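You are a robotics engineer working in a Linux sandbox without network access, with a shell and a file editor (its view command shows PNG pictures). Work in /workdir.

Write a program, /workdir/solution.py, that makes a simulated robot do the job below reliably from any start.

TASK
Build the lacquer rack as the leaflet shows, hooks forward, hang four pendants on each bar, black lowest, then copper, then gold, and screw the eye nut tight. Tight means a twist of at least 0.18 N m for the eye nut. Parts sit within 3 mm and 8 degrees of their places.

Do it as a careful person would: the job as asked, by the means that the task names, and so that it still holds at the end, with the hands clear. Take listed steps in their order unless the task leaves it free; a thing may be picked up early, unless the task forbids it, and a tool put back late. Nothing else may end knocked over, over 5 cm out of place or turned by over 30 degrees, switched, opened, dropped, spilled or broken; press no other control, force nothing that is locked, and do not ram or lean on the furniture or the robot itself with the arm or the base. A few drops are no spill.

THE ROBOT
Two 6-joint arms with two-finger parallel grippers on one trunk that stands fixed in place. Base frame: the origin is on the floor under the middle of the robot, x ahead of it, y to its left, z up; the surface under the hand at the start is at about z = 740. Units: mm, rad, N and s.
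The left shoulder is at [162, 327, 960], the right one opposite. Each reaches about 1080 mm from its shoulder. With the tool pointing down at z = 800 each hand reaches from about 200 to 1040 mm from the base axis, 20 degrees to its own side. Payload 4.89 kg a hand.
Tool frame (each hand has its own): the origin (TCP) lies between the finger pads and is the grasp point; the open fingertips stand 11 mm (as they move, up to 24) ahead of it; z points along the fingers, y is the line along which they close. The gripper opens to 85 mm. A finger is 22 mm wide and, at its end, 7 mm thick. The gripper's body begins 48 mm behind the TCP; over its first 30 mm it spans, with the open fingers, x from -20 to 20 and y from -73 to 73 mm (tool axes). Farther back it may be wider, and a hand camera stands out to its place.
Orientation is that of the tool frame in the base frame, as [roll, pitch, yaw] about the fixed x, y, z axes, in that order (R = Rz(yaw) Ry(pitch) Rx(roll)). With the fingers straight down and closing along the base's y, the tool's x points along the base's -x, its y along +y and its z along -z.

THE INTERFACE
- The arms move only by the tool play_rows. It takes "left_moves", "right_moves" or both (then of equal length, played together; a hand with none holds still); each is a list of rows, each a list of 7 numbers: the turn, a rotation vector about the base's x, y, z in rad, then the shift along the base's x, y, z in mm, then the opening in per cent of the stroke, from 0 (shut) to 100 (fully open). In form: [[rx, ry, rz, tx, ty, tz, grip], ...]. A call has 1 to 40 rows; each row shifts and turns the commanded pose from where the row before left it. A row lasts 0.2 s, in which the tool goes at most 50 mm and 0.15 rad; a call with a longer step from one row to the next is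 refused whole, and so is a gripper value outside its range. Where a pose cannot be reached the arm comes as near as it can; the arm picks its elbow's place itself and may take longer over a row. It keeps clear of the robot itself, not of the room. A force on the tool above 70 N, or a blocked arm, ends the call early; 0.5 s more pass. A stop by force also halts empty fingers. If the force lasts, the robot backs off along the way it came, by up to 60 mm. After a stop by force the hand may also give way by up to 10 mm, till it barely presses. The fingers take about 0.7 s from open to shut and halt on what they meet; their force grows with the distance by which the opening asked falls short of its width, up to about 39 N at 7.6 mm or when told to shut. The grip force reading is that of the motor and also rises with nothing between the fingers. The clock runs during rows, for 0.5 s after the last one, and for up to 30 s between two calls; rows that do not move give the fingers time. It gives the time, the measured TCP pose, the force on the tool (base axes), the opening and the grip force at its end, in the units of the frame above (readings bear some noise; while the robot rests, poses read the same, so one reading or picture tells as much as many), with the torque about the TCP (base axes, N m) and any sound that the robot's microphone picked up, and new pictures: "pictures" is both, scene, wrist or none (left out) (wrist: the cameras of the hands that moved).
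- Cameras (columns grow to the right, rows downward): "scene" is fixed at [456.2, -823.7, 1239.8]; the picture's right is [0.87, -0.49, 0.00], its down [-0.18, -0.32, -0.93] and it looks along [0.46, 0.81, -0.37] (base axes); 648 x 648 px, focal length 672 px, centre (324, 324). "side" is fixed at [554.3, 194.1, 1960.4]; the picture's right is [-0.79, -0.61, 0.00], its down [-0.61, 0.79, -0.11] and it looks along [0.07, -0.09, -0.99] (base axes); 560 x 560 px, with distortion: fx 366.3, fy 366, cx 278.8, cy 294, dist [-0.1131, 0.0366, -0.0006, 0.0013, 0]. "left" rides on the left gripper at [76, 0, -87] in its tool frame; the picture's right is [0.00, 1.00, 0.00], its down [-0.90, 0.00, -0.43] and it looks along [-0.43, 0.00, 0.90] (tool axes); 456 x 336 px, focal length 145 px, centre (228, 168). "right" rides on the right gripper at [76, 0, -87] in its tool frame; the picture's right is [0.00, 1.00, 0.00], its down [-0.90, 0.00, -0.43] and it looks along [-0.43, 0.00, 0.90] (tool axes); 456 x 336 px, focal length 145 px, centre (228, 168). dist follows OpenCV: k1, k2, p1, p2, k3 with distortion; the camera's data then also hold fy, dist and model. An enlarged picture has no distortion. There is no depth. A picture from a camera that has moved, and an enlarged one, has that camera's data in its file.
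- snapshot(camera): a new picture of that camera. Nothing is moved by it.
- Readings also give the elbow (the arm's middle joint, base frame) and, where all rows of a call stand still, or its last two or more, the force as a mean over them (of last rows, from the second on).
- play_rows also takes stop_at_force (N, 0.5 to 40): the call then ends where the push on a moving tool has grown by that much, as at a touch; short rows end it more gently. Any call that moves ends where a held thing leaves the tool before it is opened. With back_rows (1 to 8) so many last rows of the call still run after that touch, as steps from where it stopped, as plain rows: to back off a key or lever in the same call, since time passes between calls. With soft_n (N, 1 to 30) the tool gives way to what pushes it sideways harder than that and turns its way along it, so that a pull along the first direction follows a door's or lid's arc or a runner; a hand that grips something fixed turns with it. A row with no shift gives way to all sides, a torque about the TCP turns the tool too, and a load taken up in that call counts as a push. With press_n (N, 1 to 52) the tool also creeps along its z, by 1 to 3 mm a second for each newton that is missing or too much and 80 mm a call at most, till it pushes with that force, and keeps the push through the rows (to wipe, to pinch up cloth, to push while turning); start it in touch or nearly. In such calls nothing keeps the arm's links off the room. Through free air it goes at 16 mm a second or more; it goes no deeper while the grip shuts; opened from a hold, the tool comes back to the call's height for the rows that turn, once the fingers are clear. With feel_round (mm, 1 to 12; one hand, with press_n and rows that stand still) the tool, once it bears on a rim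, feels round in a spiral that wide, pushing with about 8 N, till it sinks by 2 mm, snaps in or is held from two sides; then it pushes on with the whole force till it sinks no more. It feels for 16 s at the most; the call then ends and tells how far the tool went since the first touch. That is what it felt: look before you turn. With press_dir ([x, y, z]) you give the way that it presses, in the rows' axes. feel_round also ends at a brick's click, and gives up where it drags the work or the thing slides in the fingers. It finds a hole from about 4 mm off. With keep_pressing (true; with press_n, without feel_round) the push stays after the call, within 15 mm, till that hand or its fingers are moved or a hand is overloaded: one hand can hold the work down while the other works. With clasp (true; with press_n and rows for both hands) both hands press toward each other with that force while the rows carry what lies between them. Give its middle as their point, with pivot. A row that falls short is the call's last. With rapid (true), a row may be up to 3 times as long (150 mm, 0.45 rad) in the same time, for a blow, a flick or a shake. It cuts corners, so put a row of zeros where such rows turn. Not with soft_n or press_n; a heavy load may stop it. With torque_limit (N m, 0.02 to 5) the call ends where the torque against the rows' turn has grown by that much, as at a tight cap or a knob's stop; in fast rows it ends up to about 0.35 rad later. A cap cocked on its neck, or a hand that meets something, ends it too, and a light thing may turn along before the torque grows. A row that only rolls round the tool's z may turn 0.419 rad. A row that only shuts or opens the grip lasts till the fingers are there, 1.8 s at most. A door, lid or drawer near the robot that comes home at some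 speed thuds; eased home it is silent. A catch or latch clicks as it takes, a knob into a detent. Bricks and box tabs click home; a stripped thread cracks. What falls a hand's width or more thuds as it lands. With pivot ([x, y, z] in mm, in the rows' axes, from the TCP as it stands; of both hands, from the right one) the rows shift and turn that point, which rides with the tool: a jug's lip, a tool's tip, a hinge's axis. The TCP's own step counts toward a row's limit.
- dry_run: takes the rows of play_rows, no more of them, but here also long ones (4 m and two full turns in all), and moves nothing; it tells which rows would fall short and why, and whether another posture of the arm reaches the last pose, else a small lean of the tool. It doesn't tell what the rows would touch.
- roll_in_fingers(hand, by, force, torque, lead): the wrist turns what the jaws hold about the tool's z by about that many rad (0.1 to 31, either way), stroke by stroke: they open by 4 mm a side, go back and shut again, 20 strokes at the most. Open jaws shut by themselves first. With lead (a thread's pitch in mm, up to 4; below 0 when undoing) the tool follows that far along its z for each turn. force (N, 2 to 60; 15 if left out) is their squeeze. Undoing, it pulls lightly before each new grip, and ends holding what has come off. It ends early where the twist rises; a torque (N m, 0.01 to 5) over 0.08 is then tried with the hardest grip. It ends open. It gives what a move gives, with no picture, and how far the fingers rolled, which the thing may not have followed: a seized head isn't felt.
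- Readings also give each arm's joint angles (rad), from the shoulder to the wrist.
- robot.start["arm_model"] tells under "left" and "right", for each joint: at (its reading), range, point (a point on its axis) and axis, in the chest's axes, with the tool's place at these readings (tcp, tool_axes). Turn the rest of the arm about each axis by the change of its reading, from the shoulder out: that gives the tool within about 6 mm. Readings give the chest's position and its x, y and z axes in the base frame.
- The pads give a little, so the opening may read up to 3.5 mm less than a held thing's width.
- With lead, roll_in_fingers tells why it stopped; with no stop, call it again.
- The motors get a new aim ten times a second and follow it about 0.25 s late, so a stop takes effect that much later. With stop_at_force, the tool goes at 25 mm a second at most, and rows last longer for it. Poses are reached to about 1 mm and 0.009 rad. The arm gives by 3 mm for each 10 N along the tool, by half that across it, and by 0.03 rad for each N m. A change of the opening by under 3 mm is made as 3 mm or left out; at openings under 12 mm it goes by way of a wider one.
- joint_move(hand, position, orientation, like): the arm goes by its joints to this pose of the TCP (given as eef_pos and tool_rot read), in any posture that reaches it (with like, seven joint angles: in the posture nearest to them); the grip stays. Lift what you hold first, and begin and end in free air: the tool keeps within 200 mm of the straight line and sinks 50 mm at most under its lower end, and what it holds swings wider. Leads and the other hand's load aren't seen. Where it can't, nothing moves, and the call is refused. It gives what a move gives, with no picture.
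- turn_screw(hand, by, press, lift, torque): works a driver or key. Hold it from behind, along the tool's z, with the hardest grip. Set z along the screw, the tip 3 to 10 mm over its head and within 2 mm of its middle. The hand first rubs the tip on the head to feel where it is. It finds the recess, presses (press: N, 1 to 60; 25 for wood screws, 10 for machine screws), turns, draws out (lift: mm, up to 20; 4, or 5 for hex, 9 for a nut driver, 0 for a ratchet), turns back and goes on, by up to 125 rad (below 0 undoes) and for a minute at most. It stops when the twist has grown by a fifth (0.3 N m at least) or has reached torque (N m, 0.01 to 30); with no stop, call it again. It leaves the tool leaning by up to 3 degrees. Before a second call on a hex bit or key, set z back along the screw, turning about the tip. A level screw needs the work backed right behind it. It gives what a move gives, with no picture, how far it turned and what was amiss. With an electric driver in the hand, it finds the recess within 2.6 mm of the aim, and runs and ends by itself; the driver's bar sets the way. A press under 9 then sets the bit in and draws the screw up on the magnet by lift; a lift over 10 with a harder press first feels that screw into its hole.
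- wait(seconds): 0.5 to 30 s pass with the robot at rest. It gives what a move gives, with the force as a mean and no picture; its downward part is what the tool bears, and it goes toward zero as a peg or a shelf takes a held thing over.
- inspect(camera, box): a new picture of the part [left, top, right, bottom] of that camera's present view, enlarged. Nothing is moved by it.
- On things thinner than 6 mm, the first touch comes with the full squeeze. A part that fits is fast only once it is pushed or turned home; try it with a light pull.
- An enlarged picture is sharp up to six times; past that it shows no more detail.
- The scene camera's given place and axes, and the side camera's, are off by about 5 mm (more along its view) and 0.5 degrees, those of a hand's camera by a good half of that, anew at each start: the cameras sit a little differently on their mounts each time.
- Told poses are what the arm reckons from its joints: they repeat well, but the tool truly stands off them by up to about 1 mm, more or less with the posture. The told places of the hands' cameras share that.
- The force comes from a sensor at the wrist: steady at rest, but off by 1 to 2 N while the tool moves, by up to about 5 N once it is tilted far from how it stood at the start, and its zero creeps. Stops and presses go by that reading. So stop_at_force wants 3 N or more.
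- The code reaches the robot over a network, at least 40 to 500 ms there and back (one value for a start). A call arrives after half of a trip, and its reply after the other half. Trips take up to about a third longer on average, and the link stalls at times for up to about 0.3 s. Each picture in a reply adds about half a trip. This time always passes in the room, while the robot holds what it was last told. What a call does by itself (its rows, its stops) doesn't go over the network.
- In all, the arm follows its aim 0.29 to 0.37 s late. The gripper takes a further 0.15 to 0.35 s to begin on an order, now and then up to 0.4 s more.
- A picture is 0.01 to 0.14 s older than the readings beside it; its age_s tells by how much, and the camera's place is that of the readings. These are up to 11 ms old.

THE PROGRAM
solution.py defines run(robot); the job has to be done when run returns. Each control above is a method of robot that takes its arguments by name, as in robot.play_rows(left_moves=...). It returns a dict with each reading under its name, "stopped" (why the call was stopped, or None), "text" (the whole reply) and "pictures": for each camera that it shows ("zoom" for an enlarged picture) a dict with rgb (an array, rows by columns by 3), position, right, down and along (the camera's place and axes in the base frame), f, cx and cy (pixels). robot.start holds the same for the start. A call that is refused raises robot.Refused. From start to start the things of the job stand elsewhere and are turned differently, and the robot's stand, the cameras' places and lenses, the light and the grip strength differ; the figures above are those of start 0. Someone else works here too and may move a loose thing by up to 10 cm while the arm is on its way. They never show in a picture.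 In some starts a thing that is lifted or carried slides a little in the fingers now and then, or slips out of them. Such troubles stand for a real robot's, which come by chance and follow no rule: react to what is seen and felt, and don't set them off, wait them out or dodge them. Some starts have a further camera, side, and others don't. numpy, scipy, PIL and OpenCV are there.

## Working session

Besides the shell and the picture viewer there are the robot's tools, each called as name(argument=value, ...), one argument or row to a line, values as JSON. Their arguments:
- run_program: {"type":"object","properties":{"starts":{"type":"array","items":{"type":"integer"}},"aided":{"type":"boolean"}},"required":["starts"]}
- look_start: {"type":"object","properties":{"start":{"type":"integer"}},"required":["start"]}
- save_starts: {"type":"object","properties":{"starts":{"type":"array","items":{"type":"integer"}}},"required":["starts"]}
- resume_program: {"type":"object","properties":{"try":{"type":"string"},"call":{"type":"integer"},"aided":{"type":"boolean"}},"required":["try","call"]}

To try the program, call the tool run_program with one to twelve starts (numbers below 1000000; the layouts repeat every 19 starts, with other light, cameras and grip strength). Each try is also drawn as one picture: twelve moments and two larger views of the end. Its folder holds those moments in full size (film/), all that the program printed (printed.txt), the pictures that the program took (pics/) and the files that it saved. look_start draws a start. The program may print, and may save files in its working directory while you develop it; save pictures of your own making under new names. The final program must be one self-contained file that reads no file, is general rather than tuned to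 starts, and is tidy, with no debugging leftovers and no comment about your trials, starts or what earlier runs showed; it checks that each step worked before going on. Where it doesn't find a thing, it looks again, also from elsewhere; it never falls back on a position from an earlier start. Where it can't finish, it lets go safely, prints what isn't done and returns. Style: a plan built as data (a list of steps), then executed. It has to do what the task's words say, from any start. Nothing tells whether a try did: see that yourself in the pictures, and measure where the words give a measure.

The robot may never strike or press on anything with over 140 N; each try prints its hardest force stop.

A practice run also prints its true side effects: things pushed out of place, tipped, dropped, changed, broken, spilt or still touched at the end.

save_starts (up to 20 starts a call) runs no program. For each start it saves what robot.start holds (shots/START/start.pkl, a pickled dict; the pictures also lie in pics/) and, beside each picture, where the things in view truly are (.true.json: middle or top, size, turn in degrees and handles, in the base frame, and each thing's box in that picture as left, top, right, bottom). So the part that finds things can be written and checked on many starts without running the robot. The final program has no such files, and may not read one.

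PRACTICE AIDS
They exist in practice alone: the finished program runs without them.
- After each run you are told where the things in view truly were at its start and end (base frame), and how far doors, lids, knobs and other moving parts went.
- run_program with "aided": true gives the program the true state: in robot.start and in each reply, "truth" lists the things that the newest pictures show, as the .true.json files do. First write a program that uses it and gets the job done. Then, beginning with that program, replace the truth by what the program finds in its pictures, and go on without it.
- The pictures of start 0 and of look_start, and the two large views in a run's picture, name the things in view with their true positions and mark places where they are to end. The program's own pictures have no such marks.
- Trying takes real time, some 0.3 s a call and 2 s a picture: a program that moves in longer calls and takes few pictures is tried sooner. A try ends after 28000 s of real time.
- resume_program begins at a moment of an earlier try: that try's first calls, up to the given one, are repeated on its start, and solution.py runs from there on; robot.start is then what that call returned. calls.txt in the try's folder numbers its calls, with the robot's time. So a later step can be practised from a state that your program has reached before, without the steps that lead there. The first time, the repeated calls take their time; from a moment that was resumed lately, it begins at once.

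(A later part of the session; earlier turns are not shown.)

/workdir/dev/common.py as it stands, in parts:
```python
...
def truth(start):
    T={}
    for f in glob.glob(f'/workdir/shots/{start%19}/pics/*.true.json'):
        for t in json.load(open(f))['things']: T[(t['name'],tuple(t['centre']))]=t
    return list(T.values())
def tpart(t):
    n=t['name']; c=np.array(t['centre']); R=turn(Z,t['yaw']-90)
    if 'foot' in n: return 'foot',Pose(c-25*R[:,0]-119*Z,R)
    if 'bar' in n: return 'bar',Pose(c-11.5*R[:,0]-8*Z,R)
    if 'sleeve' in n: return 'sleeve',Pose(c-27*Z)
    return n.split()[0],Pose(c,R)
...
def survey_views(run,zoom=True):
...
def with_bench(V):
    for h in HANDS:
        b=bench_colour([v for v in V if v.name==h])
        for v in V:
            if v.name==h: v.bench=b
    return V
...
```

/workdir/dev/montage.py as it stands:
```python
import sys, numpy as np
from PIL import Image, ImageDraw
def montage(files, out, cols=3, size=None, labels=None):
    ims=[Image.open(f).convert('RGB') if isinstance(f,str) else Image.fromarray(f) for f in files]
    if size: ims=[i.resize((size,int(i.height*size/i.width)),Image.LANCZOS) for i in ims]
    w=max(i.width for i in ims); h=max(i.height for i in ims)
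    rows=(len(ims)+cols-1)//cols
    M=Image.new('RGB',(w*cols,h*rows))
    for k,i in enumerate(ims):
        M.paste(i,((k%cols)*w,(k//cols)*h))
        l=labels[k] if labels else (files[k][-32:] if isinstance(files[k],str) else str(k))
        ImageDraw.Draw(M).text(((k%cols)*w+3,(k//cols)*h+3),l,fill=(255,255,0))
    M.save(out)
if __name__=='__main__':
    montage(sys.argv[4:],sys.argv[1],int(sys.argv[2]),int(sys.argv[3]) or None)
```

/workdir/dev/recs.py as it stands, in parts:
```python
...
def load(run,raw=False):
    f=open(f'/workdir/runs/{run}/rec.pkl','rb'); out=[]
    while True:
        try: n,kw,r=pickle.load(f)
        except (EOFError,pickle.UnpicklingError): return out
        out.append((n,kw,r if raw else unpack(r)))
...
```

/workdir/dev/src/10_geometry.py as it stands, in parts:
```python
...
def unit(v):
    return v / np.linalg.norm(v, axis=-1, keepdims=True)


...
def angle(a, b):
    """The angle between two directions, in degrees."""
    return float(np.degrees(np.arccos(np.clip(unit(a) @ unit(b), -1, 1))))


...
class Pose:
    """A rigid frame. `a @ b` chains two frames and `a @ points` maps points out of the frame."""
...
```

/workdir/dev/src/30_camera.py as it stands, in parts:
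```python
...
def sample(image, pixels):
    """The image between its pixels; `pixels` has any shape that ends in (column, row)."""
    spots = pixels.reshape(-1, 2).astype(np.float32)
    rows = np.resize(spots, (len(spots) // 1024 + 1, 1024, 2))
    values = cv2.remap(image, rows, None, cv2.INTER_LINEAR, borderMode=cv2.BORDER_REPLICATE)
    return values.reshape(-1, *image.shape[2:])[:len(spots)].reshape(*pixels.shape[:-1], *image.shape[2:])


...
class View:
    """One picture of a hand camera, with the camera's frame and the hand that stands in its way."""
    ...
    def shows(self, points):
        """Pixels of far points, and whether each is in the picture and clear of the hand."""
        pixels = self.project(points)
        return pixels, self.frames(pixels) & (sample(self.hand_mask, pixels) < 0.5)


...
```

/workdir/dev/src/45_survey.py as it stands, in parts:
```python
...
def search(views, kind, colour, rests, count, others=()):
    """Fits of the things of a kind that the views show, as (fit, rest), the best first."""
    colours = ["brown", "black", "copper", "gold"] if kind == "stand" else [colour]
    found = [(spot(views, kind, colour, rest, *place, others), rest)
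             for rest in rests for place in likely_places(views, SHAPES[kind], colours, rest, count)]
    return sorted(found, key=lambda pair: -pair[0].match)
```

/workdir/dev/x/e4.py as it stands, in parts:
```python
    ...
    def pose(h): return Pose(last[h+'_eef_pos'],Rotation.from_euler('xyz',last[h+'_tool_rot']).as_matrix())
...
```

```bash
cd /workdir; cat dev/common.py dev/recs.py dev/x/rec.py dev/x/lib2.py dev/x/e4.py dev/x/e5.py dev/x/e6.py dev/dry.py
```

```text
import sys,pickle,json,glob,time; sys.path.insert(0,'/workdir/dev')
import recs
from montage import montage
exec(compile(recs.source(),'src','exec'))
np.set_printoptions(precision=2,suppress=True,linewidth=200)
def tpose(s,h): return Pose(s[h+'_eef_pos'],Rotation.from_euler('xyz',s[h+'_tool_rot']).as_matrix())
def told(p): return Pose(p['position'],np.array([p['right'],p['down'],p['along']]).T)
def truth(start):
    T={}
    for f in glob.glob(f'/workdir/shots/{start%19}/pics/*.true.json'):
        for t in json.load(open(f))['things']: T[(t['name'],tuple(t['centre']))]=t
    return list(T.values())
def tpart(t):
    n=t['name']; c=np.array(t['centre']); R=turn(Z,t['yaw']-90)
    if 'foot' in n: return 'foot',Pose(c-25*R[:,0]-119*Z,R)
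    if 'bar' in n: return 'bar',Pose(c-11.5*R[:,0]-8*Z,R)
    if 'sleeve' in n: return 'sleeve',Pose(c-27*Z)
    return n.split()[0],Pose(c,R)
def shot(s): return pickle.load(open(f'/workdir/shots/{s}/start.pkl','rb'))
def survey_views(run,zoom=True):
    P=recs.pics(run); M={}
    for p in P:
        if p['cam'] in HANDS and 280<p['f']<300 and p['cam'] not in M: M[p['cam']]=calibrate_mount(p)[0]
    V=[]
    for p in P:
        if p['cam'] in HANDS and (200<p['f']<280 if zoom else p['f']<200):
            h=p['cam']; T=tpose(p['state'],h); v=View(p,T@M[h],T,p['state'][h+'_finger_gap']); v.name=h; v.raw=p['rgb']; V.append(v)
    return V
def with_bench(V):
    for h in HANDS:
        b=bench_colour([v for v in V if v.name==h])
        for v in V:
            if v.name==h: v.bench=b
    return V
def draw(v,items,k=2,crop=None):
    im=cv2.resize(getattr(v,'raw',v.rgb.astype('u1')),None,fx=k,fy=k,interpolation=cv2.INTER_CUBIC); U=[]
    for shape,pose,*o in items:
        p,n,c=outline(shape,pose,v,*o); uv=(v.project(p)+.5)*k-.5; U.append(uv)
        for u,cc in zip(uv,c): im[int(round(u[1])),int(round(u[0]))]=(255,0,255) if cc else (0,255,255)
    if crop:
        U=np.vstack(U); m=((U.min(0)+U.max(0))/2 if len(U) else np.array([400,300])).astype(int); x=np.clip(m[0]-crop//2,0,im.shape[1]-crop); y=np.clip(m[1]-crop//2,0,im.shape[0]-crop); im=im[y:y+crop,x:x+crop]
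    return im
import pickle,cv2,numpy as np,sys,glob
sys.path.insert(0,'/workdir/dev')
from montage import montage
def unpack(r):
    if isinstance(r,dict) and r.get('pictures'):
        r=dict(r,pictures={k:dict(p,rgb=cv2.imdecode(np.frombuffer(p['rgb'],'u1'),1)) for k,p in r['pictures'].items()})
    return r
def load(run,raw=False):
    f=open(f'/workdir/runs/{run}/rec.pkl','rb'); out=[]
    while True:
        try: n,kw,r=pickle.load(f)
        except (EOFError,pickle.UnpicklingError): return out
        out.append((n,kw,r if raw else unpack(r)))
def pics(run):
    st={}; out=[]
    for i,(n,kw,r) in enumerate(load(run)):
        if isinstance(r,str): continue
        st.update({k:v for k,v in r.items() if k!='pictures'})
        for k,p in (r.get('pictures') or {}).items(): out.append(dict(p,cam=kw.get('camera',k) if k=='zoom' else k,zoom=k=='zoom',state=dict(st),call=i))
    return out
def source(*nums):
    return ''.join(open(f).read() for f in sorted(glob.glob('/workdir/dev/src/*.py')) if not nums or int(f.split('/')[-1][:2])<=nums[0])
if __name__=='__main__':
    P=pics(sys.argv[1]); idx=eval('list('+sys.argv[2]+')',dict(P=P,Z=[i for i,p in enumerate(P) if p['zoom']]))
    montage([P[i]['rgb'] for i in idx],'/workdir/dev/v/m1.png',int(sys.argv[3]),int(sys.argv[4]) if len(sys.argv)>4 else None,[f"{i} c{P[i]['call']} {P[i]['cam']}" for i in idx])


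# ---- dev harness: records every call and reply
import pickle as _pickle, time as _time, traceback as _tb, zlib as _zlib
def _pack(r):
    r = dict(r)
    if r.get('pictures'):
        r['pictures'] = {k: dict(p, rgb=cv2.imencode('.png', p['rgb'])[1].tobytes()) for k, p in r['pictures'].items()}
    return r
class _Rec:
    def __init__(s, robot):
        s._r = robot; s.start = robot.start; s.Refused = robot.Refused
        s._f = open('rec.pkl', 'wb'); _pickle.dump(('start', {}, _pack(robot.start)), s._f); s.n = 0
    def __getattr__(s, name):
        def call(**kw):
            try:
                r = getattr(s._r, name)(**kw)
            except s.Refused as e:
                _pickle.dump((name, kw, str(e)), s._f); s._f.flush(); raise
            s.n += 1
            _pickle.dump((name, kw, _pack(r)), s._f); s._f.flush()
            return r
        return call
_run = run
def run(robot):
    t = _time.time(); r = _Rec(robot)
    try: _run(r)
    finally: print(f'[{r.n} calls, wall {_time.time()-t:.0f} s, cpu {_time.process_time():.0f} s, began {_time.strftime("%H:%M:%S", _time.gmtime(t))}]')

def lean_and_roll(hand, pose):
    along = pose.R[:, 2]
    axis = np.cross(-Z, along); size = np.linalg.norm(axis)
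    lean = axis / size * math.atan2(size, -along[2]) if size > 1e-9 else np.zeros(3)
    across = Rotation.from_rotvec(-lean).apply(pose.R[:, 0])
    yaw = heading(-across)
    post = arm_posture(hand, pose)
    if post is None: print('unreachable', hand, pose.p.round(), along.round(2)); return np.r_[pose.p, lean, yaw]
    near = -SIDE[hand] * np.degrees(post[0][0] - post[0][5])
    return np.r_[pose.p, lean, near + wrap(yaw - near)]
def between(hand, a, b, step=45):
    u, v = lean_and_roll(hand, a), lean_and_roll(hand, b); d = v - u
    n = int(max(np.linalg.norm(d[:3]) / step, np.hypot(np.linalg.norm(d[3:6]), np.radians(d[6])) / .125)) + 1
    return [Pose(w[:3], Rotation.from_rotvec(w[3:6]).as_matrix() @ tool(w[6])) for w in u + d * np.arange(1, n + 1)[:, None] / n]
class A:
    def __init__(s, robot):
        s.r = robot; s.last = dict(robot.start); s.g = {h: min(100, s.last[h + '_finger_gap'] / .85) for h in HANDS}
    def call(s, name, **kw):
        r = getattr(s.r, name)(**kw); s.last.update(r); return r
    def pose(s, h): return Pose(s.last[h + '_eef_pos'], Rotation.from_euler('xyz', s.last[h + '_tool_rot']).as_matrix())
    def go(s, h, *path, g=None, step=45, hold=0, **kw):
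        if g is not None: s.g[h] = g
        cur = s.pose(h); rows = []
        for k, p in enumerate(path):
            if not isinstance(p, Pose): p = cur + vec(*p)
            for q in between(h, cur, p, step):
                d = cur.step_to(q); rows.append([*d[3:], *d[:3], s.g[h]]); cur = q
            if k < len(path) - 1 and step > 20: rows.append([0] * 6 + [s.g[h]])
        rows += [[0] * 6 + [s.g[h]]] * hold
        for i in range(0, len(rows), 40):
            r = s.call('play_rows', **{h + '_moves': [[float(v) for v in x] for x in rows[i:i + 40]]}, **kw)
            if r['stopped']: s.tell(h, 'STOP ' + r['stopped'][:60]); break
        return r
    def grip(s, h, g): return s.go(h, g=g, hold=1)
    def tell(s, h, tag=''):
        L = s.last; print(tag, f"#{s.r.n} t={L['time']:.0f} p={L[h+'_eef_pos']} F={L[h+'_contact_force']} T={L[h+'_ft_torque']} gap={L[h+'_finger_gap']}".replace(', ', ','))
    def extra(s): print('   ', [l for l in s.last['text'].split('\n') if l and not l.startswith(('left_', 'right_', 'chest', 'time', 'left j', 'right j'))])
    def zoom(s, cam, P, k):
        if cam in HANDS:
            T = s.pose(cam); c = dict(position=T @ [76, 0, -87], right=T.R @ [0, 1, 0], down=T.R @ [-.904, 0, -.428], along=T.R @ [-.428, 0, .904], f=145.2, cx=228, cy=168); W, H = 456, 336
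        else:
            if not hasattr(s, 'sc'): s.sc = s.r.snapshot(camera=cam)['pictures'][cam]
            c = s.sc; H, W = c['rgb'].shape[:2]
        d = np.array(P, float) - c['position']; z = d @ c['along']
        u, v = c['cx'] + c['f'] * (d @ c['right']) / z, c['cy'] + c['f'] * (d @ c['down']) / z
        w, h = W / k, H / k; l = min(max(u - w / 2, 0), W - w); t = min(max(v - h / 2, 0), H - h)
        return s.r.inspect(camera=cam, box=[round(l), round(t), round(l + w), round(t + h)])['pictures']['zoom']
def at(point, R, intool): return Pose(vec(*point) - R @ vec(*intool), R)
def run(robot):
    last=dict(robot.start)
    def pose(h): return Pose(last[h+'_eef_pos'],Rotation.from_euler('xyz',last[h+'_tool_rot']).as_matrix())
    def both(x,y,z,yaw,lean,roll):
        st={h:pose(h).step_to(Pose((x,SIDE[h]*y,z),tool(-SIDE[h]*yaw,lean,-SIDE[h]*roll))) for h in HANDS}
        n=int(max(max(np.linalg.norm(s[:3])/48,np.linalg.norm(s[3:])/.145) for s in st.values()))+1
        r=robot.play_rows(**{h+'_moves':[[*map(float,st[h][3:]/n),*map(float,st[h][:3]/n),100]]*n+[[0]*6+[100]] for h in HANDS},)
        last.update(r)
        if r['stopped']: print(r['stopped'])
    for i,p in enumerate([(500,410,1050,0,0,0),(510,160,1050,0,0,0),(730,160,1050,0,0,0),(720,430,1050,0,0,0),(880,430,1080,0,20,-140),(860,170,1080,15,20,-140)]):
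        both(*p)
        for h in HANDS:
            robot.inspect(camera=h,box=[85,0,370,210])
            if i==0: robot.inspect(camera=h,box=[114,140,342,308])
def run(robot):
    x=A(robot); post=vec(545.8,29.3,0)
    def sleeve(h,xy,yaw,base):
        R=tool(yaw,40); G=at((*xy,776),R,(0,0,14))
        x.go(h,G+[0,0,260],g=55); x.go(h,G+[0,0,100],hold=1); x.zoom(h,(*xy,770),3); x.go(h,G+[0,0,10]); x.go(h,G,hold=1); x.grip(h,0); x.tell(h,'sleeve')
        T=at(post+[0,0,978+36+5],tool(0,40),(0,0,14)); x.go(h,(0,0,270),T+[0,0,20]); x.go(h,T,hold=1); x.zoom(h,post+[0,0,990],3)
        x.go(h,(0,0,base-983-3),stop_at_force=15); x.tell(h,f'down {T.p[2]+base-983:.1f}'); x.grip(h,55); x.go(h,-60*T.R[:,2],(-20,SIDE[h]*150,80))
    def bar(h,hub,yaw,base):
        R=tool(yaw,40); G=at((*hub,754.5),R,(0,0,18))
        x.go(h,G+[0,0,250],g=45); x.go(h,G+[0,0,90],hold=1); x.zoom(h,(*hub,750),2); x.go(h,G+[0,0,10]); x.go(h,G,hold=1); x.grip(h,0); x.tell(h,'bar')
        T=at(post+[0,0,982+14.5],tool(-90*SIDE[h],40),(0,0,18)); x.go(h,(0,0,270),T+[0,0,20]); x.go(h,T,hold=1); x.zoom(h,post+[0,0,985],4); x.zoom('scene',post+[0,0,985],6)
        x.go(h,(0,0,base-982-3),stop_at_force=15); x.tell(h,f'down {T.p[2]+base-982:.1f}'); x.grip(h,45); x.go(h,-60*T.R[:,2],(0,SIDE[h]*150,80))
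    x.go('right',Pose((480,-330,1050),tool()))
    sleeve('left',(760,154),-15,826)
    x.go('left',Pose((480,330,1050),tool()))
    bar('right',(872.5,30),90,880)
    x.go('right',Pose((480,-330,1050),tool()))
    sleeve('left',(794,331),-5,896)
    x.go('left',Pose((480,330,1050),tool()))
    h='right'; R=tool(0,35); G=at((935.5-18,30-38,749.5),R,(0,0,fingertip(5)))
    x.go(h,Pose((700,-250,1050),tool()),G+[0,0,150],g=25); x.go(h,G+[0,0,60],hold=1); x.zoom(h,(935,0,745),3); x.go(h,G+[0,0,8]); x.go(h,G,stop_at_force=5); x.tell(h,'hook'); x.grip(h,0); x.tell(h,'hook held'); G=x.pose(h); x.zoom(h,(935,0,745),3)
    x.go(h,(0,0,30),(-180,0,0),hold=1); x.zoom(h,x.pose(h).p+[25,0,-15],2); x.go(h,G+[-180,0,.5],step=10,hold=1); x.tell(h,'put'); x.grip(h,25); x.go(h,(-30,0,80),pictures='scene')
    b=[t for t in x.last['truth'] if t['name']=='hook bar' and t['centre'][2]<760][0]; print(b)
    bar(h,(b['centre'][0]+11.5,b['centre'][1]),90,950)
    x.go(h,Pose((560,-250,1000),tool()),g=60,pictures='scene'); x.tell(h,'STACKED')
    print([(t['name'][:5],t['centre'],t['yaw'],t['tilt']) for t in x.last['truth'] if t['centre'][0]<600])
    N=Pose((815.25,-253.3,756.2),turn(Z,-12.6)@turn(Y,108.6)); c=N@[0,0,5]
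    G=at(c,tool(-12.6),(0,0,fingertip(26)-9))
    x.go(h,G+[0,0,100]); x.go(h,G+[0,0,10]); x.go(h,G,hold=1); x.grip(h,0); x.tell(h,'nut'); x.zoom(h,c,3); inh=x.pose(h).inverse()@N
    N=Pose((540,-270,756.5),turn(Z,90)@turn(Y,108.6)); T=N@inh.inverse()
    x.go(h,(0,0,100),T+[0,0,100],T+[0,0,10]); x.go(h,T,hold=1); x.grip(h,60); x.go(h,(0,0,60),hold=1); x.zoom(h,N.p,4); x.tell(h,'NUT MOVED')
    c=N@[0,0,5]; G=at(c,tool(-90,43),(0,0,fingertip(26)-4))
    x.go(h,(0,0,60),G+[0,0,100]); x.go(h,G+[0,0,10]); x.go(h,G,hold=1); x.zoom(h,c,3); x.grip(h,0); x.tell(h,'nut'); x.zoom(h,c,3); inh=x.pose(h).inverse()@N
    T=at(c+[0,0,-4],tool(-90,-43),(0,0,fingertip(26)-4))
    x.go(h,(0,0,60),T+[0,0,60],T+[0,0,12]); x.go(h,(0,0,-14),stop_at_force=4); x.go(h,(0,0,1.5)); x.zoom('scene',c,6); x.zoom(h,c,3); x.grip(h,60); x.go(h,-60*T.R[:,2],hold=1); x.zoom(h,c,4)
    x.go(h,(0,0,40),Pose(c+[0,0,90],tool(0)),hold=1); x.zoom(h,c,4); x.tell(h,'NUT UP')
def run(robot):
    x=A(robot); h='right'; stud=vec(527.4,-1.3,978)
    if 'right_eef_pos' not in x.last: x.call('wait',seconds=.5)
    R=tool(40); G=at((542.4,-272.3,743),R,(0,0,fingertip(26)))
    x.go(h,G+[0,0,70],g=55); x.go(h,G+[0,0,10]); x.go(h,G,hold=1); x.grip(h,0); x.tell(h,'nut'); x.zoom(h,G.p-[0,0,10],4)
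    T=at(stud+[0,0,3+12],tool(0),(0,0,fingertip(26)))
    x.go(h,(0,0,280),T+[0,0,20]); x.go(h,T,hold=1); x.zoom(h,stud,5); x.go(h,(0,0,-9),hold=1); x.tell(h,f'over (touch at {T.p[2]-12:.1f})'); x.zoom(h,stud,5)
    x.go(h,hold=5,press_n=8,feel_round=4); x.tell(h,'felt'); x.extra(); x.zoom('scene',stud,6)
    for k in range(2):
        x.call('play_rows',right_moves=[[0,0,-.3,0,0,-.05,0]]*4,press_n=6,torque_limit=.2); x.tell(h,'rolled'); x.extra()
    for k in range(5):
        x.call('roll_in_fingers',hand=h,by=31,lead=1,torque=.25,force=20); x.tell(h,'roll'); x.extra(); print(x.last['right_joint angles'][-1],x.last['stopped']); x.zoom('scene',stud,6); x.zoom(h,stud,4)
        if x.last['stopped'] or 'tight' in x.last['text'] or 'twist' in x.last['text']: break
    print([(t['name'][:5],t['centre'],t['yaw'],t['tilt']) for t in x.last['truth'] if t['centre'][0]<600])
"""kinematic dry run of solution.py: python3 dev/dry.py START"""
import sys,pickle,os; os.chdir('/tmp')
exec(open('/workdir/solution.py').read())
class Fake:
    class Refused(Exception): pass
    def __init__(s,n):
        s.start=pickle.load(open(f'/workdir/shots/{n}/start.pkl','rb')); s.s=dict(s.start,pictures={},truth=[dict(name='hook bar',centre=[744,30,748],yaw=-90,tilt=0)])
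    def play_rows(s,**kw):
        for h in HANDS:
            P=Pose(s.s[h+'_eef_pos'],Rotation.from_euler('xyz',s.s[h+'_tool_rot']).as_matrix())
            for r in kw.get(h+'_moves',[]):
                assert np.linalg.norm(r[3:6])<=50 and (np.linalg.norm(r[:3])<=.15 or np.linalg.norm(np.cross(r[:3],P.R[:,2]))<.01),r
                P=P.nudged(np.r_[r[3:6],r[:3]]); s.s['time']+=.2
                if arm_posture(h,P) is None: print('NO IK',h,P.p.round(),P.R[:,2].round(2))
            s.s[h+'_eef_pos']=P.p.round(1).tolist(); s.s[h+'_tool_rot']=Rotation.from_matrix(P.R).as_euler('xyz').tolist()
        s.s['time']+=1; return dict(s.s)
    def inspect(s,camera,box): return dict(pictures=dict(zoom=s.start['pictures'][camera]))
    def snapshot(s,camera): return dict(pictures={camera:s.start['pictures'][camera]})
    def __getattr__(s,n): return lambda **kw: dict(s.s)
run(Fake(int(sys.argv[1])))
```

View /workdir/start0/pics/000_scene.png

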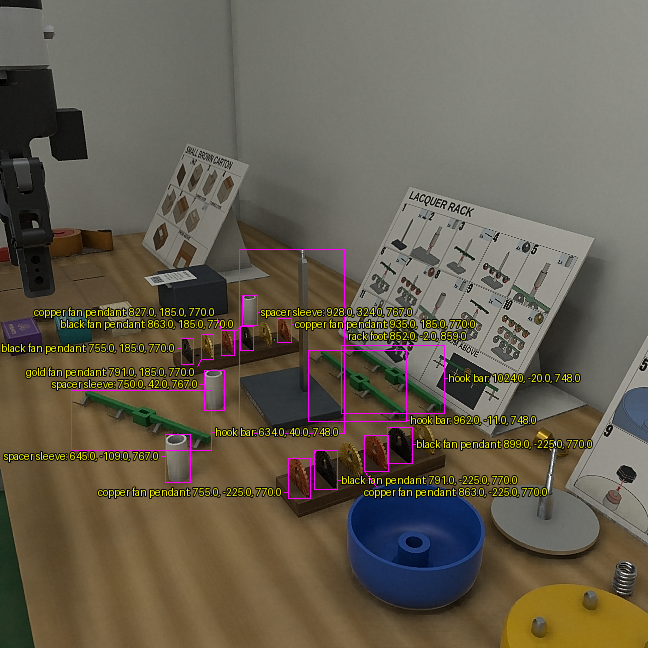

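```bash
cd /workdir; cat > dev/t_search.py <<'EOF'
exec(open('/workdir/dev/common.py').read())
def runof(s): return ('009' if s<4 else '012' if s<16 else '013')+f'_start{s}'
def mosaic(V,h=0):
    pts=BENCH+h*Z; tot=np.zeros((*BENCH.shape[:2],3),np.float32); w=np.zeros(BENCH.shape[:2],np.float32)
    for v in V:
        px,sh=v.shows(pts); st=sh*np.abs(unit(pts-v.camera.p)[...,2])**30
        tot+=st[...,None]*sample(v.rgb,px); w+=st
    return (tot/(w[...,None]+1e-20)).clip(0,255).astype('u1')[::-1,::-1].copy()
if __name__=='__main__':
  for s in map(int,sys.argv[1:]):
    t=time.time(); V=with_bench(survey_views(runof(s))); T=[tpart(t) for t in truth(s)]
    line=f'{s}:'
    out={}
    for kind,n in (('stand',2),('foot',1),('bar',3),('sleeve',3),('nut',1)):
        F=search(V,kind,KIND_COLOUR[kind],RESTS[kind][:1],n+3); out[kind]=[(f.pose.p,f.pose.R,f.match,f.extra) for f,r in F]
        line+=f'\n   {kind}: '
        for f,r in F[:n+1]:
            e=min([(np.linalg.norm(p.p-f.pose.p),angle(p.R[:,0],f.pose.R[:,0])) for k,p in T if k==kind] or [(0,0)])
            line+=f'[{f.pose.p[0]:.0f},{f.pose.p[1]:.0f} m{f.match:.2f} x{f.extra:.2f}'+(f' e{e[0]:.1f}'+(f'/{e[1]:.0f}' if kind!='sleeve' else '') if 0<e[0]<20 else '')+'] '
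    print(line,f'{time.time()-t:.0f}s',flush=True)
    pickle.dump(out,open(f'/tmp/search{s}.pkl','wb')); cv2.imwrite(f'/tmp/mos{s}.png',mosaic(V)[...,::-1])
EOF
export OMP_NUM_THREADS=1 OPENBLAS_NUM_THREADS=1
(python3 dev/t_search.py 0 2 4 6 8 10 12 14 16 18 > /tmp/a.txt 2>&1 &  python3 dev/t_search.py 1 3 5 7 9 11 13 15 17 > /tmp/b.txt 2>&1; wait); cat /tmp/a.txt /tmp/b.txt
```

```text
0:
   stand: [845,-225 m0.66 x0.79] [844,186 m0.57 x0.89] [219,256 m0.08 x0.00] 
   foot: [877,-4 m0.89 x0.83 e0.3/0] [229,-256 m0.37 x0.11] 
   bar: [1035,-20 m0.97 x0.91 e0.7/0] [973,-11 m0.96 x0.89 e0.1/0] [644,45 m0.94 x0.94 e0.4/0] [442,5 m0.33 x0.02] 
   sleeve: [645,-109 m0.90 x0.00 e0.4] [750,42 m0.87 x0.00 e0.3] [240,206 m0.29 x0.00] [746,-662 m0.28 x0.00] 
   nut: [1091,-276 m0.81 x0.00] [1063,-649 m0.42 x0.00]  6s
2:
   stand: [694,-325 m0.54 x0.86] [703,85 m0.52 x0.16] [194,-244 m0.17 x0.15] 
   foot: [703,-126 m0.92 x0.91 e1.3/1] [219,-257 m0.41 x0.02] 
   bar: [885,-121 m0.98 x0.91 e0.8/0] [823,-136 m0.97 x0.90 e0.5/1] [533,66 m0.94 x0.84 e1.3/0] [297,495 m0.41 x0.06] 
   sleeve: [725,-5 m0.96 x0.00 e0.8] [897,228 m0.96 x0.00 e0.8] [527,-199 m0.89 x0.00 e1.7] [201,323 m0.52 x0.00] 
   nut: [776,-394 m0.77 x0.00] [1192,-663 m0.46 x0.00]  5s
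4:
   stand: [794,235 m0.59 x0.85] [794,-175 m0.54 x0.83] [763,-489 m0.09 x0.17] 
   foot: [809,24 m0.91 x0.85 e0.4/0] [780,520 m0.38 x0.23] 
   bar: [979,43 m0.97 x0.90 e0.1/1] [595,-0 m0.94 x0.89 e0.3/0] [880,45 m0.90 x0.88 e0.4/0] [395,60 m0.39 x0.06] 
   sleeve: [676,313 m0.91 x0.00 e1.4] [800,311 m0.89 x0.00 e0.6] [838,-233 m0.84 x0.00 e0.5] [923,-457 m0.30 x0.00] 
   nut: [952,-221 m0.84 x0.00] [1006,-590 m0.38 x0.00]  6s
6:
   stand: [796,285 m0.55 x0.87] [791,-125 m0.55 x0.60] [848,-125 m0.43 x0.18] 
   foot: [764,156 m0.89 x0.83 e0.7/0] [785,572 m0.34 x0.18] 
   bar: [633,94 m0.92 x0.91 e0.3/0] [985,80 m0.92 x0.85 e0.2/0] [922,76 m0.89 x0.86 e0.6/0] [263,469 m0.04 x0.06] 
   sleeve: [661,348 m0.93 x0.00 e0.9] [827,429 m0.92 x0.00 e0.8] [1019,-184 m0.89 x0.00 e1.1] [879,-643 m0.40 x0.00] 
   nut: [952,-133 m0.87 x0.00] [1045,-526 m0.38 x0.00]  6s
8:
   stand: [644,185 m0.56 x0.89] [654,-224 m0.56 x0.22] [635,-224 m0.54 x0.17] 
   foot: [646,-41 m0.90 x0.89 e0.8/0] [1168,-571 m0.34 x0.00] 
   bar: [428,1 m0.97 x0.90 e0.2/0] [794,-4 m0.95 x0.90 e0.9/0] [713,301 m0.90 x0.95 e1.0/0] 
   sleeve: [675,90 m0.91 x0.00 e0.9] [808,-268 m0.82 x0.00 e0.4] [775,-619 m0.32 x0.00] [776,-565 m0.25 x0.00] 
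   nut: [800,-199 m0.84 x0.00] [609,-520 m0.33 x0.00]  6s
10:
   stand: [796,86 m0.49 x0.56] [792,-324 m0.46 x0.66] [1197,-428 m0.25 x0.01] 
   foot: [831,-120 m0.78 x0.78 e0.9/0] [1067,-555 m0.29 x0.30] 
   bar: [986,-121 m0.93 x0.87 e1.1/0] [923,-121 m0.83 x0.87 e0.7/0] [568,-118 m0.73 x0.76 e1.3/0] [397,499 m0.40 x0.13] 
   sleeve: [715,174 m0.82 x0.00 e1.8] [826,-234 m0.80 x0.00 e2.3] [701,3 m0.70 x0.00 e2.0] [856,578 m0.39 x0.00] 
   nut: [693,-176 m0.85 x0.00] [801,-616 m0.27 x0.00]  6s
12:
   stand: [745,235 m0.60 x0.83] [745,-174 m0.51 x0.84] [805,-175 m0.39 x0.19] 
   foot: [700,67 m0.87 x0.79 e0.3/0] [320,-102 m0.26 x0.00] 
   bar: [860,4 m0.94 x0.88 e0.4/0] [933,31 m0.94 x0.86 e0.2/0] [539,6 m0.86 x0.89 e0.6/0] [346,438 m0.37 x0.08] 
   sleeve: [978,286 m0.93 x0.00 e0.4] [911,205 m0.83 x0.00 e0.7] [870,-576 m0.36 x0.00] [872,-464 m0.34 x0.00] 
   nut: [910,-175 m0.83 x0.00] [963,-579 m0.39 x0.00]  6s
14:
   stand: [846,-226 m0.70 x0.87] [845,185 m0.54 x0.86] [827,-608 m0.13 x0.20] 
   foot: [860,43 m0.91 x0.89 e1.2/1] [1224,-427 m0.35 x0.20] 
   bar: [713,11 m0.97 x0.91 e1.0/0] [967,-35 m0.94 x0.88 e1.7/1] [1037,-21 m0.88 x0.89 e1.6/0] [445,13 m0.39 x0.01] 
   sleeve: [946,364 m0.89 x0.00 e1.2] [848,252 m0.80 x0.00 e0.8] [747,-664 m0.29 x0.00] [1053,-659 m0.27 x0.00] 
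   nut: [1052,-283 m0.76 x0.00] [1066,-652 m0.41 x0.00]  6s
16:
   stand: [695,192 m0.50 x0.73] [706,-224 m0.43 x0.20] [647,-224 m0.41 x0.15] 
   foot: [732,-17 m0.89 x0.72 e0.8/0] [740,446 m0.18 x0.05] 
   bar: [822,-20 m0.96 x0.86 e0.8/0] [886,-20 m0.96 x0.90 e0.1/0] [491,-65 m0.86 x0.89 e0.6/0] [296,468 m0.40 x0.15] 
   sleeve: [694,-164 m0.86 x0.00 e0.6] [821,-625 m0.28 x0.00] [825,-512 m0.25 x0.00] [596,-662 m0.16 x0.00] 
   nut: [545,-222 m0.87 x0.00] [1149,-443 m0.29 x0.00]  6s
18:
   stand: [745,-174 m0.59 x0.86] [745,235 m0.58 x0.85] [710,-536 m0.08 x0.12] 
   foot: [758,78 m0.91 x0.86 e0.4/0] [320,-99 m0.29 x0.00] 
   bar: [936,30 m0.95 x0.87 e0.7/0] [730,360 m0.93 x0.94 e0.4/0] [547,41 m0.88 x0.78 e0.9/0] [346,438 m0.37 x0.08] 
   sleeve: [935,360 m0.92 x0.00 e1.1] [857,-43 m0.91 x0.00 e0.3] [787,-82 m0.90 x0.00 e0.4] [874,-460 m0.32 x0.00] 
   nut: [539,-160 m0.87 x0.00] [963,-579 m0.35 x0.00]  6s
1:
   stand: [795,85 m0.61 x0.76] [795,-325 m0.61 x0.77] [226,269 m0.08 x0.16] 
   foot: [826,-76 m0.88 x0.76 e0.7/1] [221,-255 m0.44 x0.11] 
   bar: [985,-120 m0.95 x0.87 e0.2/0] [914,-150 m0.94 x0.89 e0.2/0] [645,-157 m0.94 x0.84 e0.4/0] [254,610 m0.43 x0.07] 
   sleeve: [1002,-386 m0.94 x0.00 e0.1] [684,169 m0.93 x0.00 e0.6] [240,205 m0.37 x0.00] [919,-615 m0.32 x0.00] 
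   nut: [1109,-383 m0.66 x0.00] [802,-615 m0.26 x0.00]  6s
3:
   stand: [795,86 m0.66 x0.87] [795,-324 m0.63 x0.82] [205,227 m0.09 x0.00] 
   foot: [742,-70 m0.88 x0.86 e0.5/0] [222,-256 m0.45 x0.11] 
   bar: [912,-150 m0.97 x0.91 e0.8/1] [987,-119 m0.96 x0.89 e1.8/0] [582,-23 m0.91 x0.81 e0.9/0] [395,10 m0.38 x0.03] 
   sleeve: [949,93 m0.97 x0.00 e0.8] [825,-197 m0.96 x0.00 e0.7] [853,163 m0.90 x0.00 e0.3] [244,208 m0.36 x0.00] 
   nut: [958,-395 m0.83 x0.00] [803,-616 m0.26 x0.00]  5s
5:
   stand: [745,235 m0.61 x0.81] [745,-175 m0.58 x0.89] [710,-535 m0.10 x0.15] 
   foot: [780,30 m0.93 x0.76 e0.2/0] [319,104 m0.26 x0.00] 
   bar: [936,30 m0.95 x0.91 e0.9/0] [571,81 m0.93 x0.89 e1.1/0] [872,30 m0.92 x0.88 e0.3/0] [346,440 m0.38 x0.08] 
   sleeve: [699,-102 m0.94 x0.00 e0.7] [794,331 m0.88 x0.00 e0.4] [759,154 m0.84 x0.00 e0.7] [874,-459 m0.30 x0.00] 
   nut: [815,-254 m0.90 x0.00] [965,-569 m0.35 x0.00]  6s
7:
   stand: [654,-275 m0.54 x0.73] [653,143 m0.40 x0.21] [693,-271 m0.38 x0.39] 
   foot: [684,-83 m0.85 x0.82 e1.1/0] [1168,-660 m0.50 x0.00] 
   bar: [835,-70 m0.94 x0.93 e0.6/0] [479,-137 m0.93 x0.91 e0.7/0] [772,-70 m0.91 x0.91 e0.7/0] [247,-613 m0.71 x0.00] 
   sleeve: [649,63 m0.90 x0.00 e0.3] [563,48 m0.86 x0.00 e0.6] [673,-211 m0.81 x0.00 e0.5] [941,-606 m0.38 x0.00] 
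   nut: [792,-260 m0.86 x0.00] [983,-520 m0.28 x0.00]  6s
9:
   stand: [745,-275 m0.59 x0.87] [745,143 m0.52 x0.71] [805,-275 m0.40 x0.33] 
   foot: [715,-73 m0.84 x0.77 e0.5/0] [319,100 m0.20 x0.00] 
   bar: [936,-70 m0.97 x0.89 e0.7/0] [872,-70 m0.97 x0.94 e0.3/0] [519,-60 m0.90 x0.89 e0.7/0] [345,514 m0.41 x0.02] 
   sleeve: [952,-326 m0.95 x0.00 e0.3] [842,206 m0.84 x0.00 e1.4] [623,208 m0.84 x0.00 e1.6] [1174,-657 m0.38 x0.00] 
   nut: [912,-254 m0.79 x0.00] [1129,-488 m0.36 x0.00]  6s
11:
   stand: [794,-225 m0.63 x0.86] [795,184 m0.57 x0.85] [805,-522 m0.09 x0.33] 
   foot: [777,-56 m0.93 x0.79 e0.6/0] [781,443 m0.23 x0.13] 
   bar: [982,-2 m0.95 x0.83 e0.8/0] [578,-101 m0.90 x0.86 e1.0/0] [890,-28 m0.89 x0.83 e2.2/0] [396,-173 m0.38 x0.03] 
   sleeve: [941,-282 m0.91 x0.00 e0.6] [887,247 m0.90 x0.00 e1.4] [1001,-661 m0.26 x0.00] [391,659 m0.24 x0.00] 
   nut: [1006,-300 m0.90 x0.00] [1029,-619 m0.37 x0.00]  6s
13:
   stand: [796,85 m0.65 x0.82] [795,-325 m0.58 x0.73] [827,-644 m0.09 x0.21] 
   foot: [800,-103 m0.93 x0.77 e1.1/0] [817,321 m0.25 x0.14] 
   bar: [977,-135 m0.90 x0.85 e1.4/1] [896,-141 m0.89 x0.84 e0.2/0] [571,-183 m0.89 x0.92 e0.6/0] [267,465 m0.02 x0.14] 
   sleeve: [613,48 m0.91 x0.00 e0.7] [733,184 m0.91 x0.00 e0.8] [810,-244 m0.85 x0.00 e0.7] [921,-620 m0.40 x0.00] 
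   nut: [705,-221 m0.83 x0.00] [769,-620 m0.33 x0.00]  6s
15:
   stand: [745,-274 m0.58 x0.84] [744,143 m0.51 x0.70] [786,-656 m0.13 x0.28] 
   foot: [745,-83 m0.86 x0.64 e0.7/0] [730,385 m0.24 x0.25] 
   bar: [903,-16 m0.93 x0.88 e0.2/0] [536,-114 m0.92 x0.80 e0.9/0] [839,-33 m0.87 x0.85 e0.9/0] [345,518 m0.39 x0.02] 
   sleeve: [812,221 m0.92 x0.00 e1.1] [733,35 m0.90 x0.00 e1.1] [915,-223 m0.89 x0.00 e0.4] [1170,-656 m0.39 x0.00] 
   nut: [946,-341 m0.80 x0.00] [1136,-508 m0.37 x0.00]  5s
17:
   stand: [794,-125 m0.58 x0.86] [794,285 m0.56 x0.83] [811,-425 m0.09 x0.24] 
   foot: [808,74 m0.89 x0.79 e1.1/0] [783,572 m0.36 x0.19] 
   bar: [985,80 m0.94 x0.89 e0.3/0] [624,108 m0.93 x0.85 e0.3/0] [908,108 m0.88 x0.84 e0.6/0] [396,-135 m0.36 x0.03] 
   sleeve: [962,-150 m0.91 x0.00 e0.9] [655,378 m0.89 x0.00 e0.4] [823,214 m0.86 x0.00 e1.0] [880,-644 m0.43 x0.00] 
   nut: [844,-61 m0.81 x0.00] [1044,-526 m0.37 x0.00]  6s
```

```bash
cd /workdir; python3 - <<'EOF'
import cv2,numpy as np
ims=[cv2.imread(f'/tmp/mos{s}.png') for s in range(19)]
print(ims[0].shape)
for i,im in enumerate(ims): cv2.putText(im,str(i),(5,20),0,.7,(0,255,255),2)
ims.append(np.zeros_like(ims[0]))
for k,(a,b) in enumerate(((0,12),(12,20))):
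    sub=ims[a:b]; 
    cv2.imwrite(f'dev/v/m{k+1}.png',np.vstack([np.hstack(sub[i:i+4]) for i in range(0,len(sub),4)]))
EOF
```

```text
(400, 528, 3)
```

View /workdir/dev/v/m1.png

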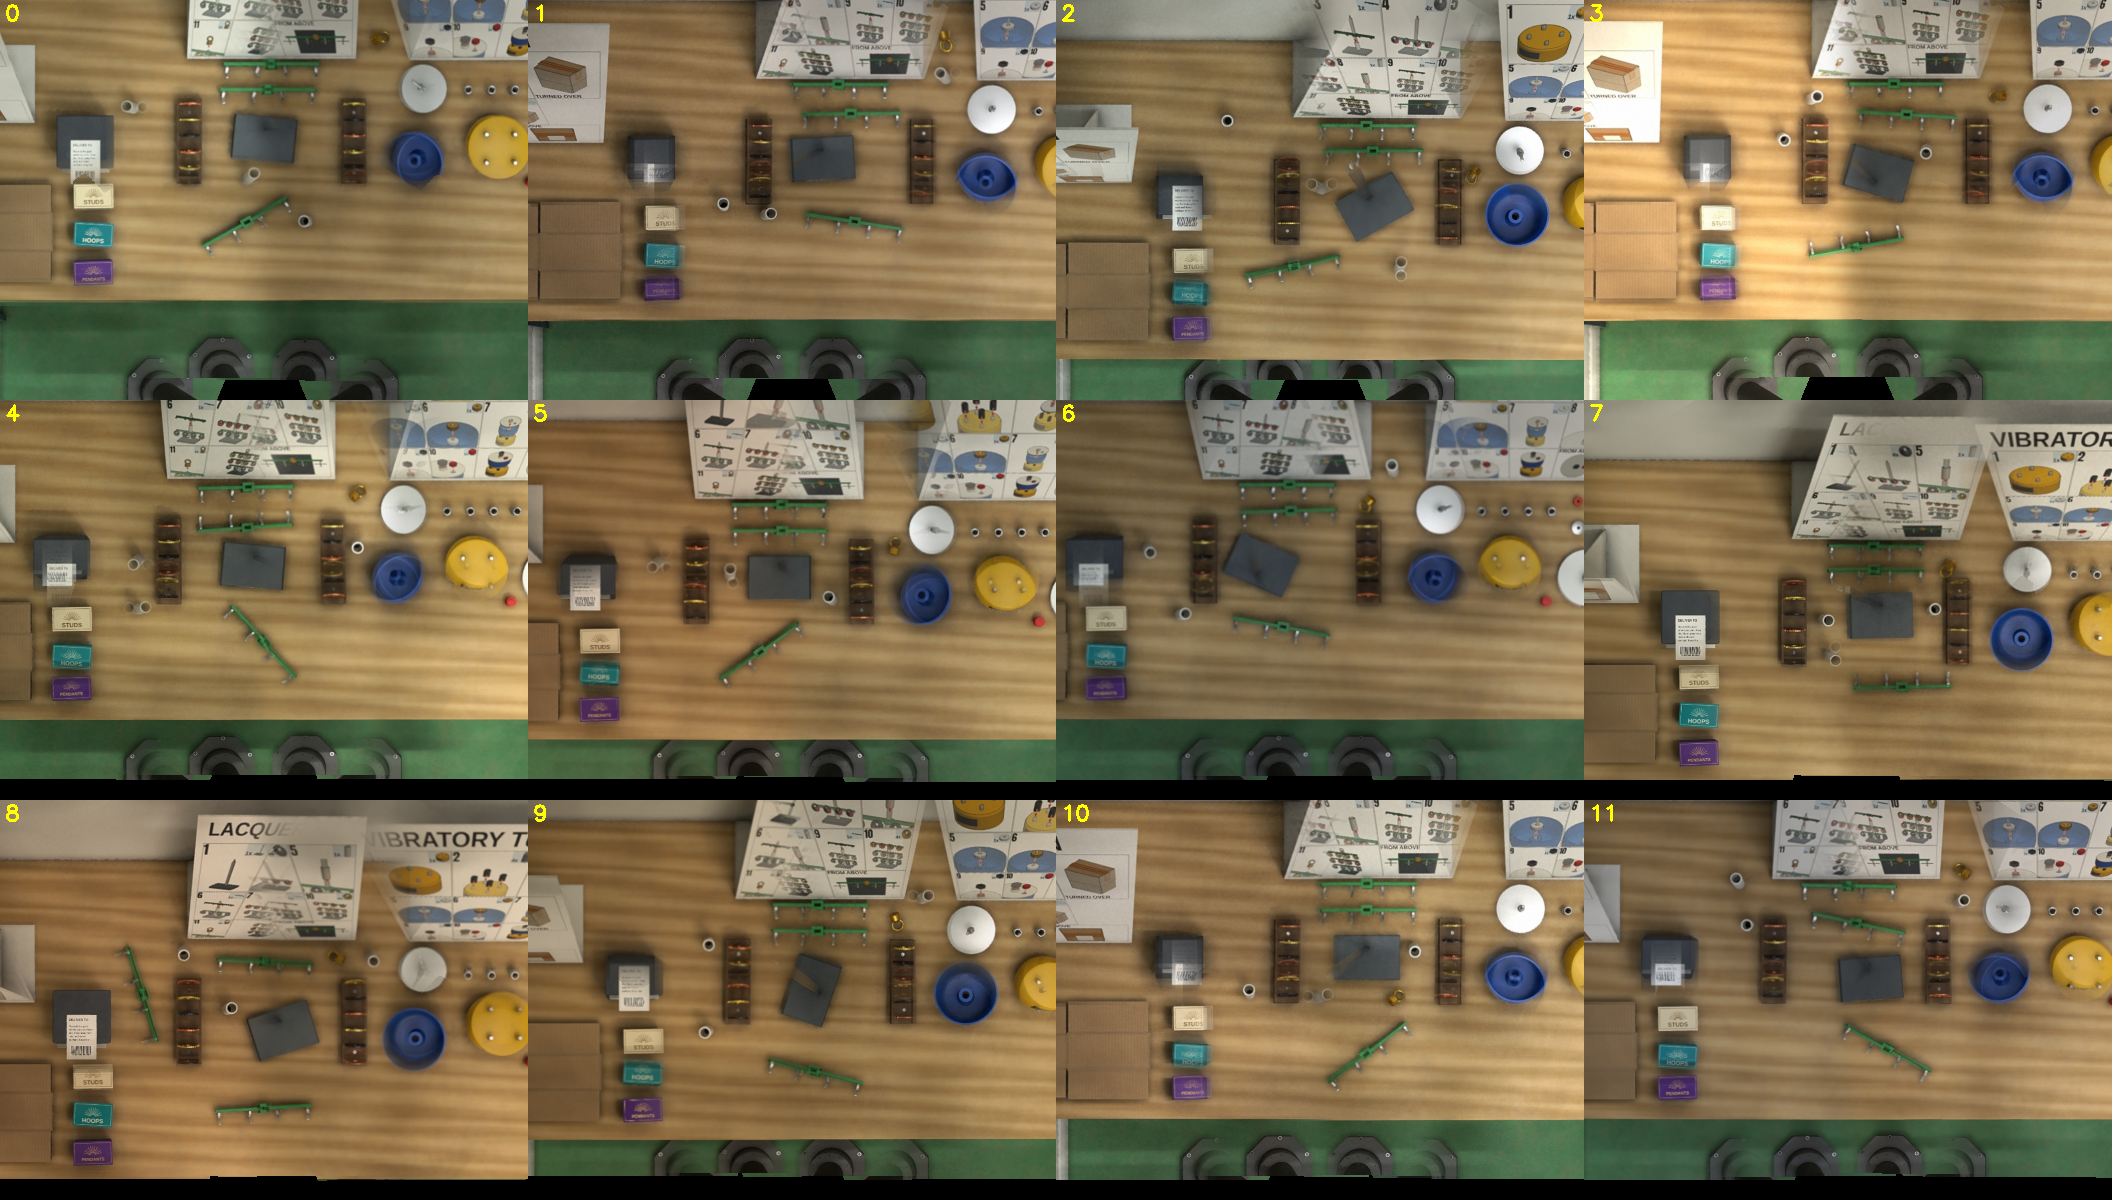

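View /workdir/dev/v/m2.png

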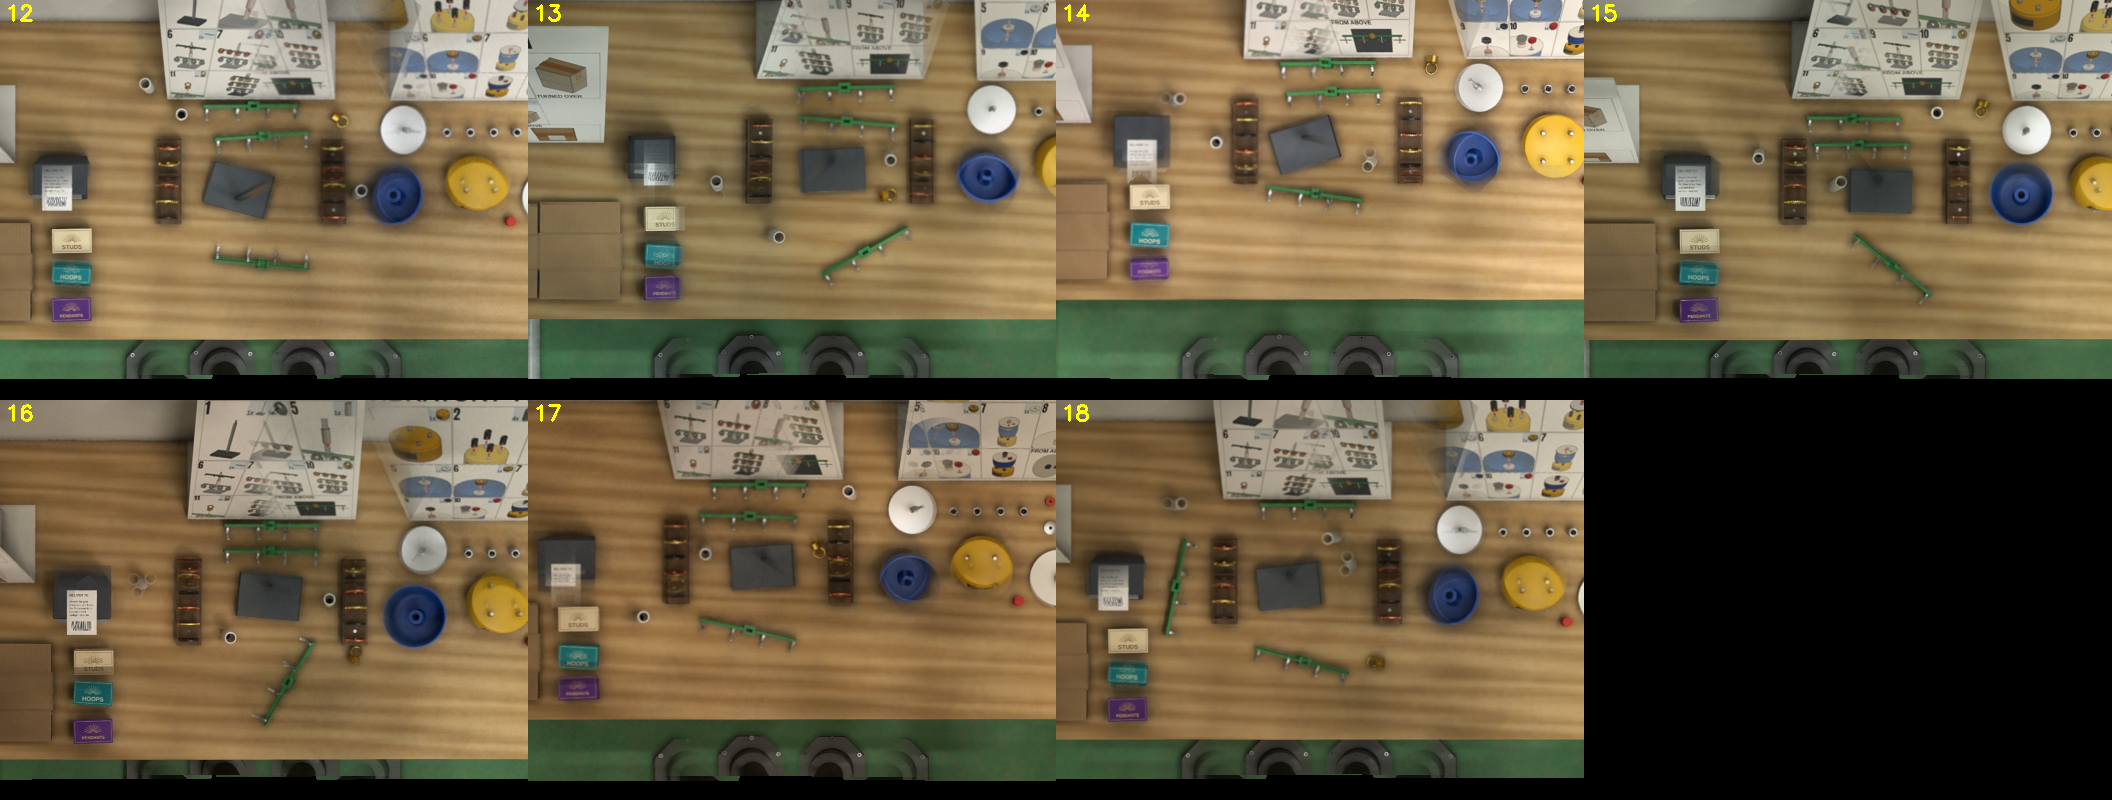

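```bash
cd /workdir; cat > /tmp/t1.py <<'EOF'
exec(open('/workdir/dev/t_search.py').read().split("if __name__")[0])
import collections
C=collections.Counter()
for s in range(57):
    for f in glob.glob(f'/workdir/shots/{s}/pics/*.true.json'):
        for t in json.load(open(f))['things']:
            C[(t['name'][:9],round(t['centre'][2]),round(t['yaw']) if 'pend' in t['name'] else 0,round(t['tilt']))]+=1
print(C)
print(truth(0)[0])
EOF
python3 /tmp/t1.py
cat > /tmp/t2.py <<'EOF'
exec(open('/workdir/dev/t_search.py').read().split("if __name__")[0])
for s in map(int,sys.argv[1:]):
    V=with_bench(survey_views(runof(s))); pickle.dump([(dict(rgb=v.raw,f=v.focal,cx=v.centre[0]+.5,cy=v.centre[1]+.5),(v.camera.p,v.camera.R),(v.hand_pose.p,v.hand_pose.R),v.bench,v.name) for v in V],open(f'/tmp/V{s}.pkl','wb'))
EOF
export OMP_NUM_THREADS=1 OPENBLAS_NUM_THREADS=1
(python3 /tmp/t2.py 0 2 4 6 8 10 12 14 16 18 &  python3 /tmp/t2.py 1 3 5 7 9 11 13 15 17; wait); mkdir -p dev/cache; mv /tmp/V*.pkl dev/cache/
cat >> dev/common.py <<'EOF'
def cached(s):
    V=[]
    for p,c,h,b,n in pickle.load(open(f'/workdir/dev/cache/V{s}.pkl','rb')):
        v=View(p,Pose(*c),Pose(*h),85,b); v.name=n; v.raw=p['rgb']; V.append(v)
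    return V
EOF
```

```text
Counter({('black fan', 770, -90, 0): 912, ('copper fa', 770, -90, 0): 912, ('spacer sl', 767, 0, 0): 684, ('hook bar', 748, 0, 0): 684, ('rack foot', 859, 0, 0): 228, ('gold fan ', 770, -90, 0): 228})
{'name': 'rack foot', 'centre': [852.0, -2.0, 859.0], 'size': [160.0, 110.0, 238.0], 'yaw': -95.0, 'tilt': 0, 'foot_top_z': [740.0, 978.0], 'box': [38, 238, 70, 259]}
```

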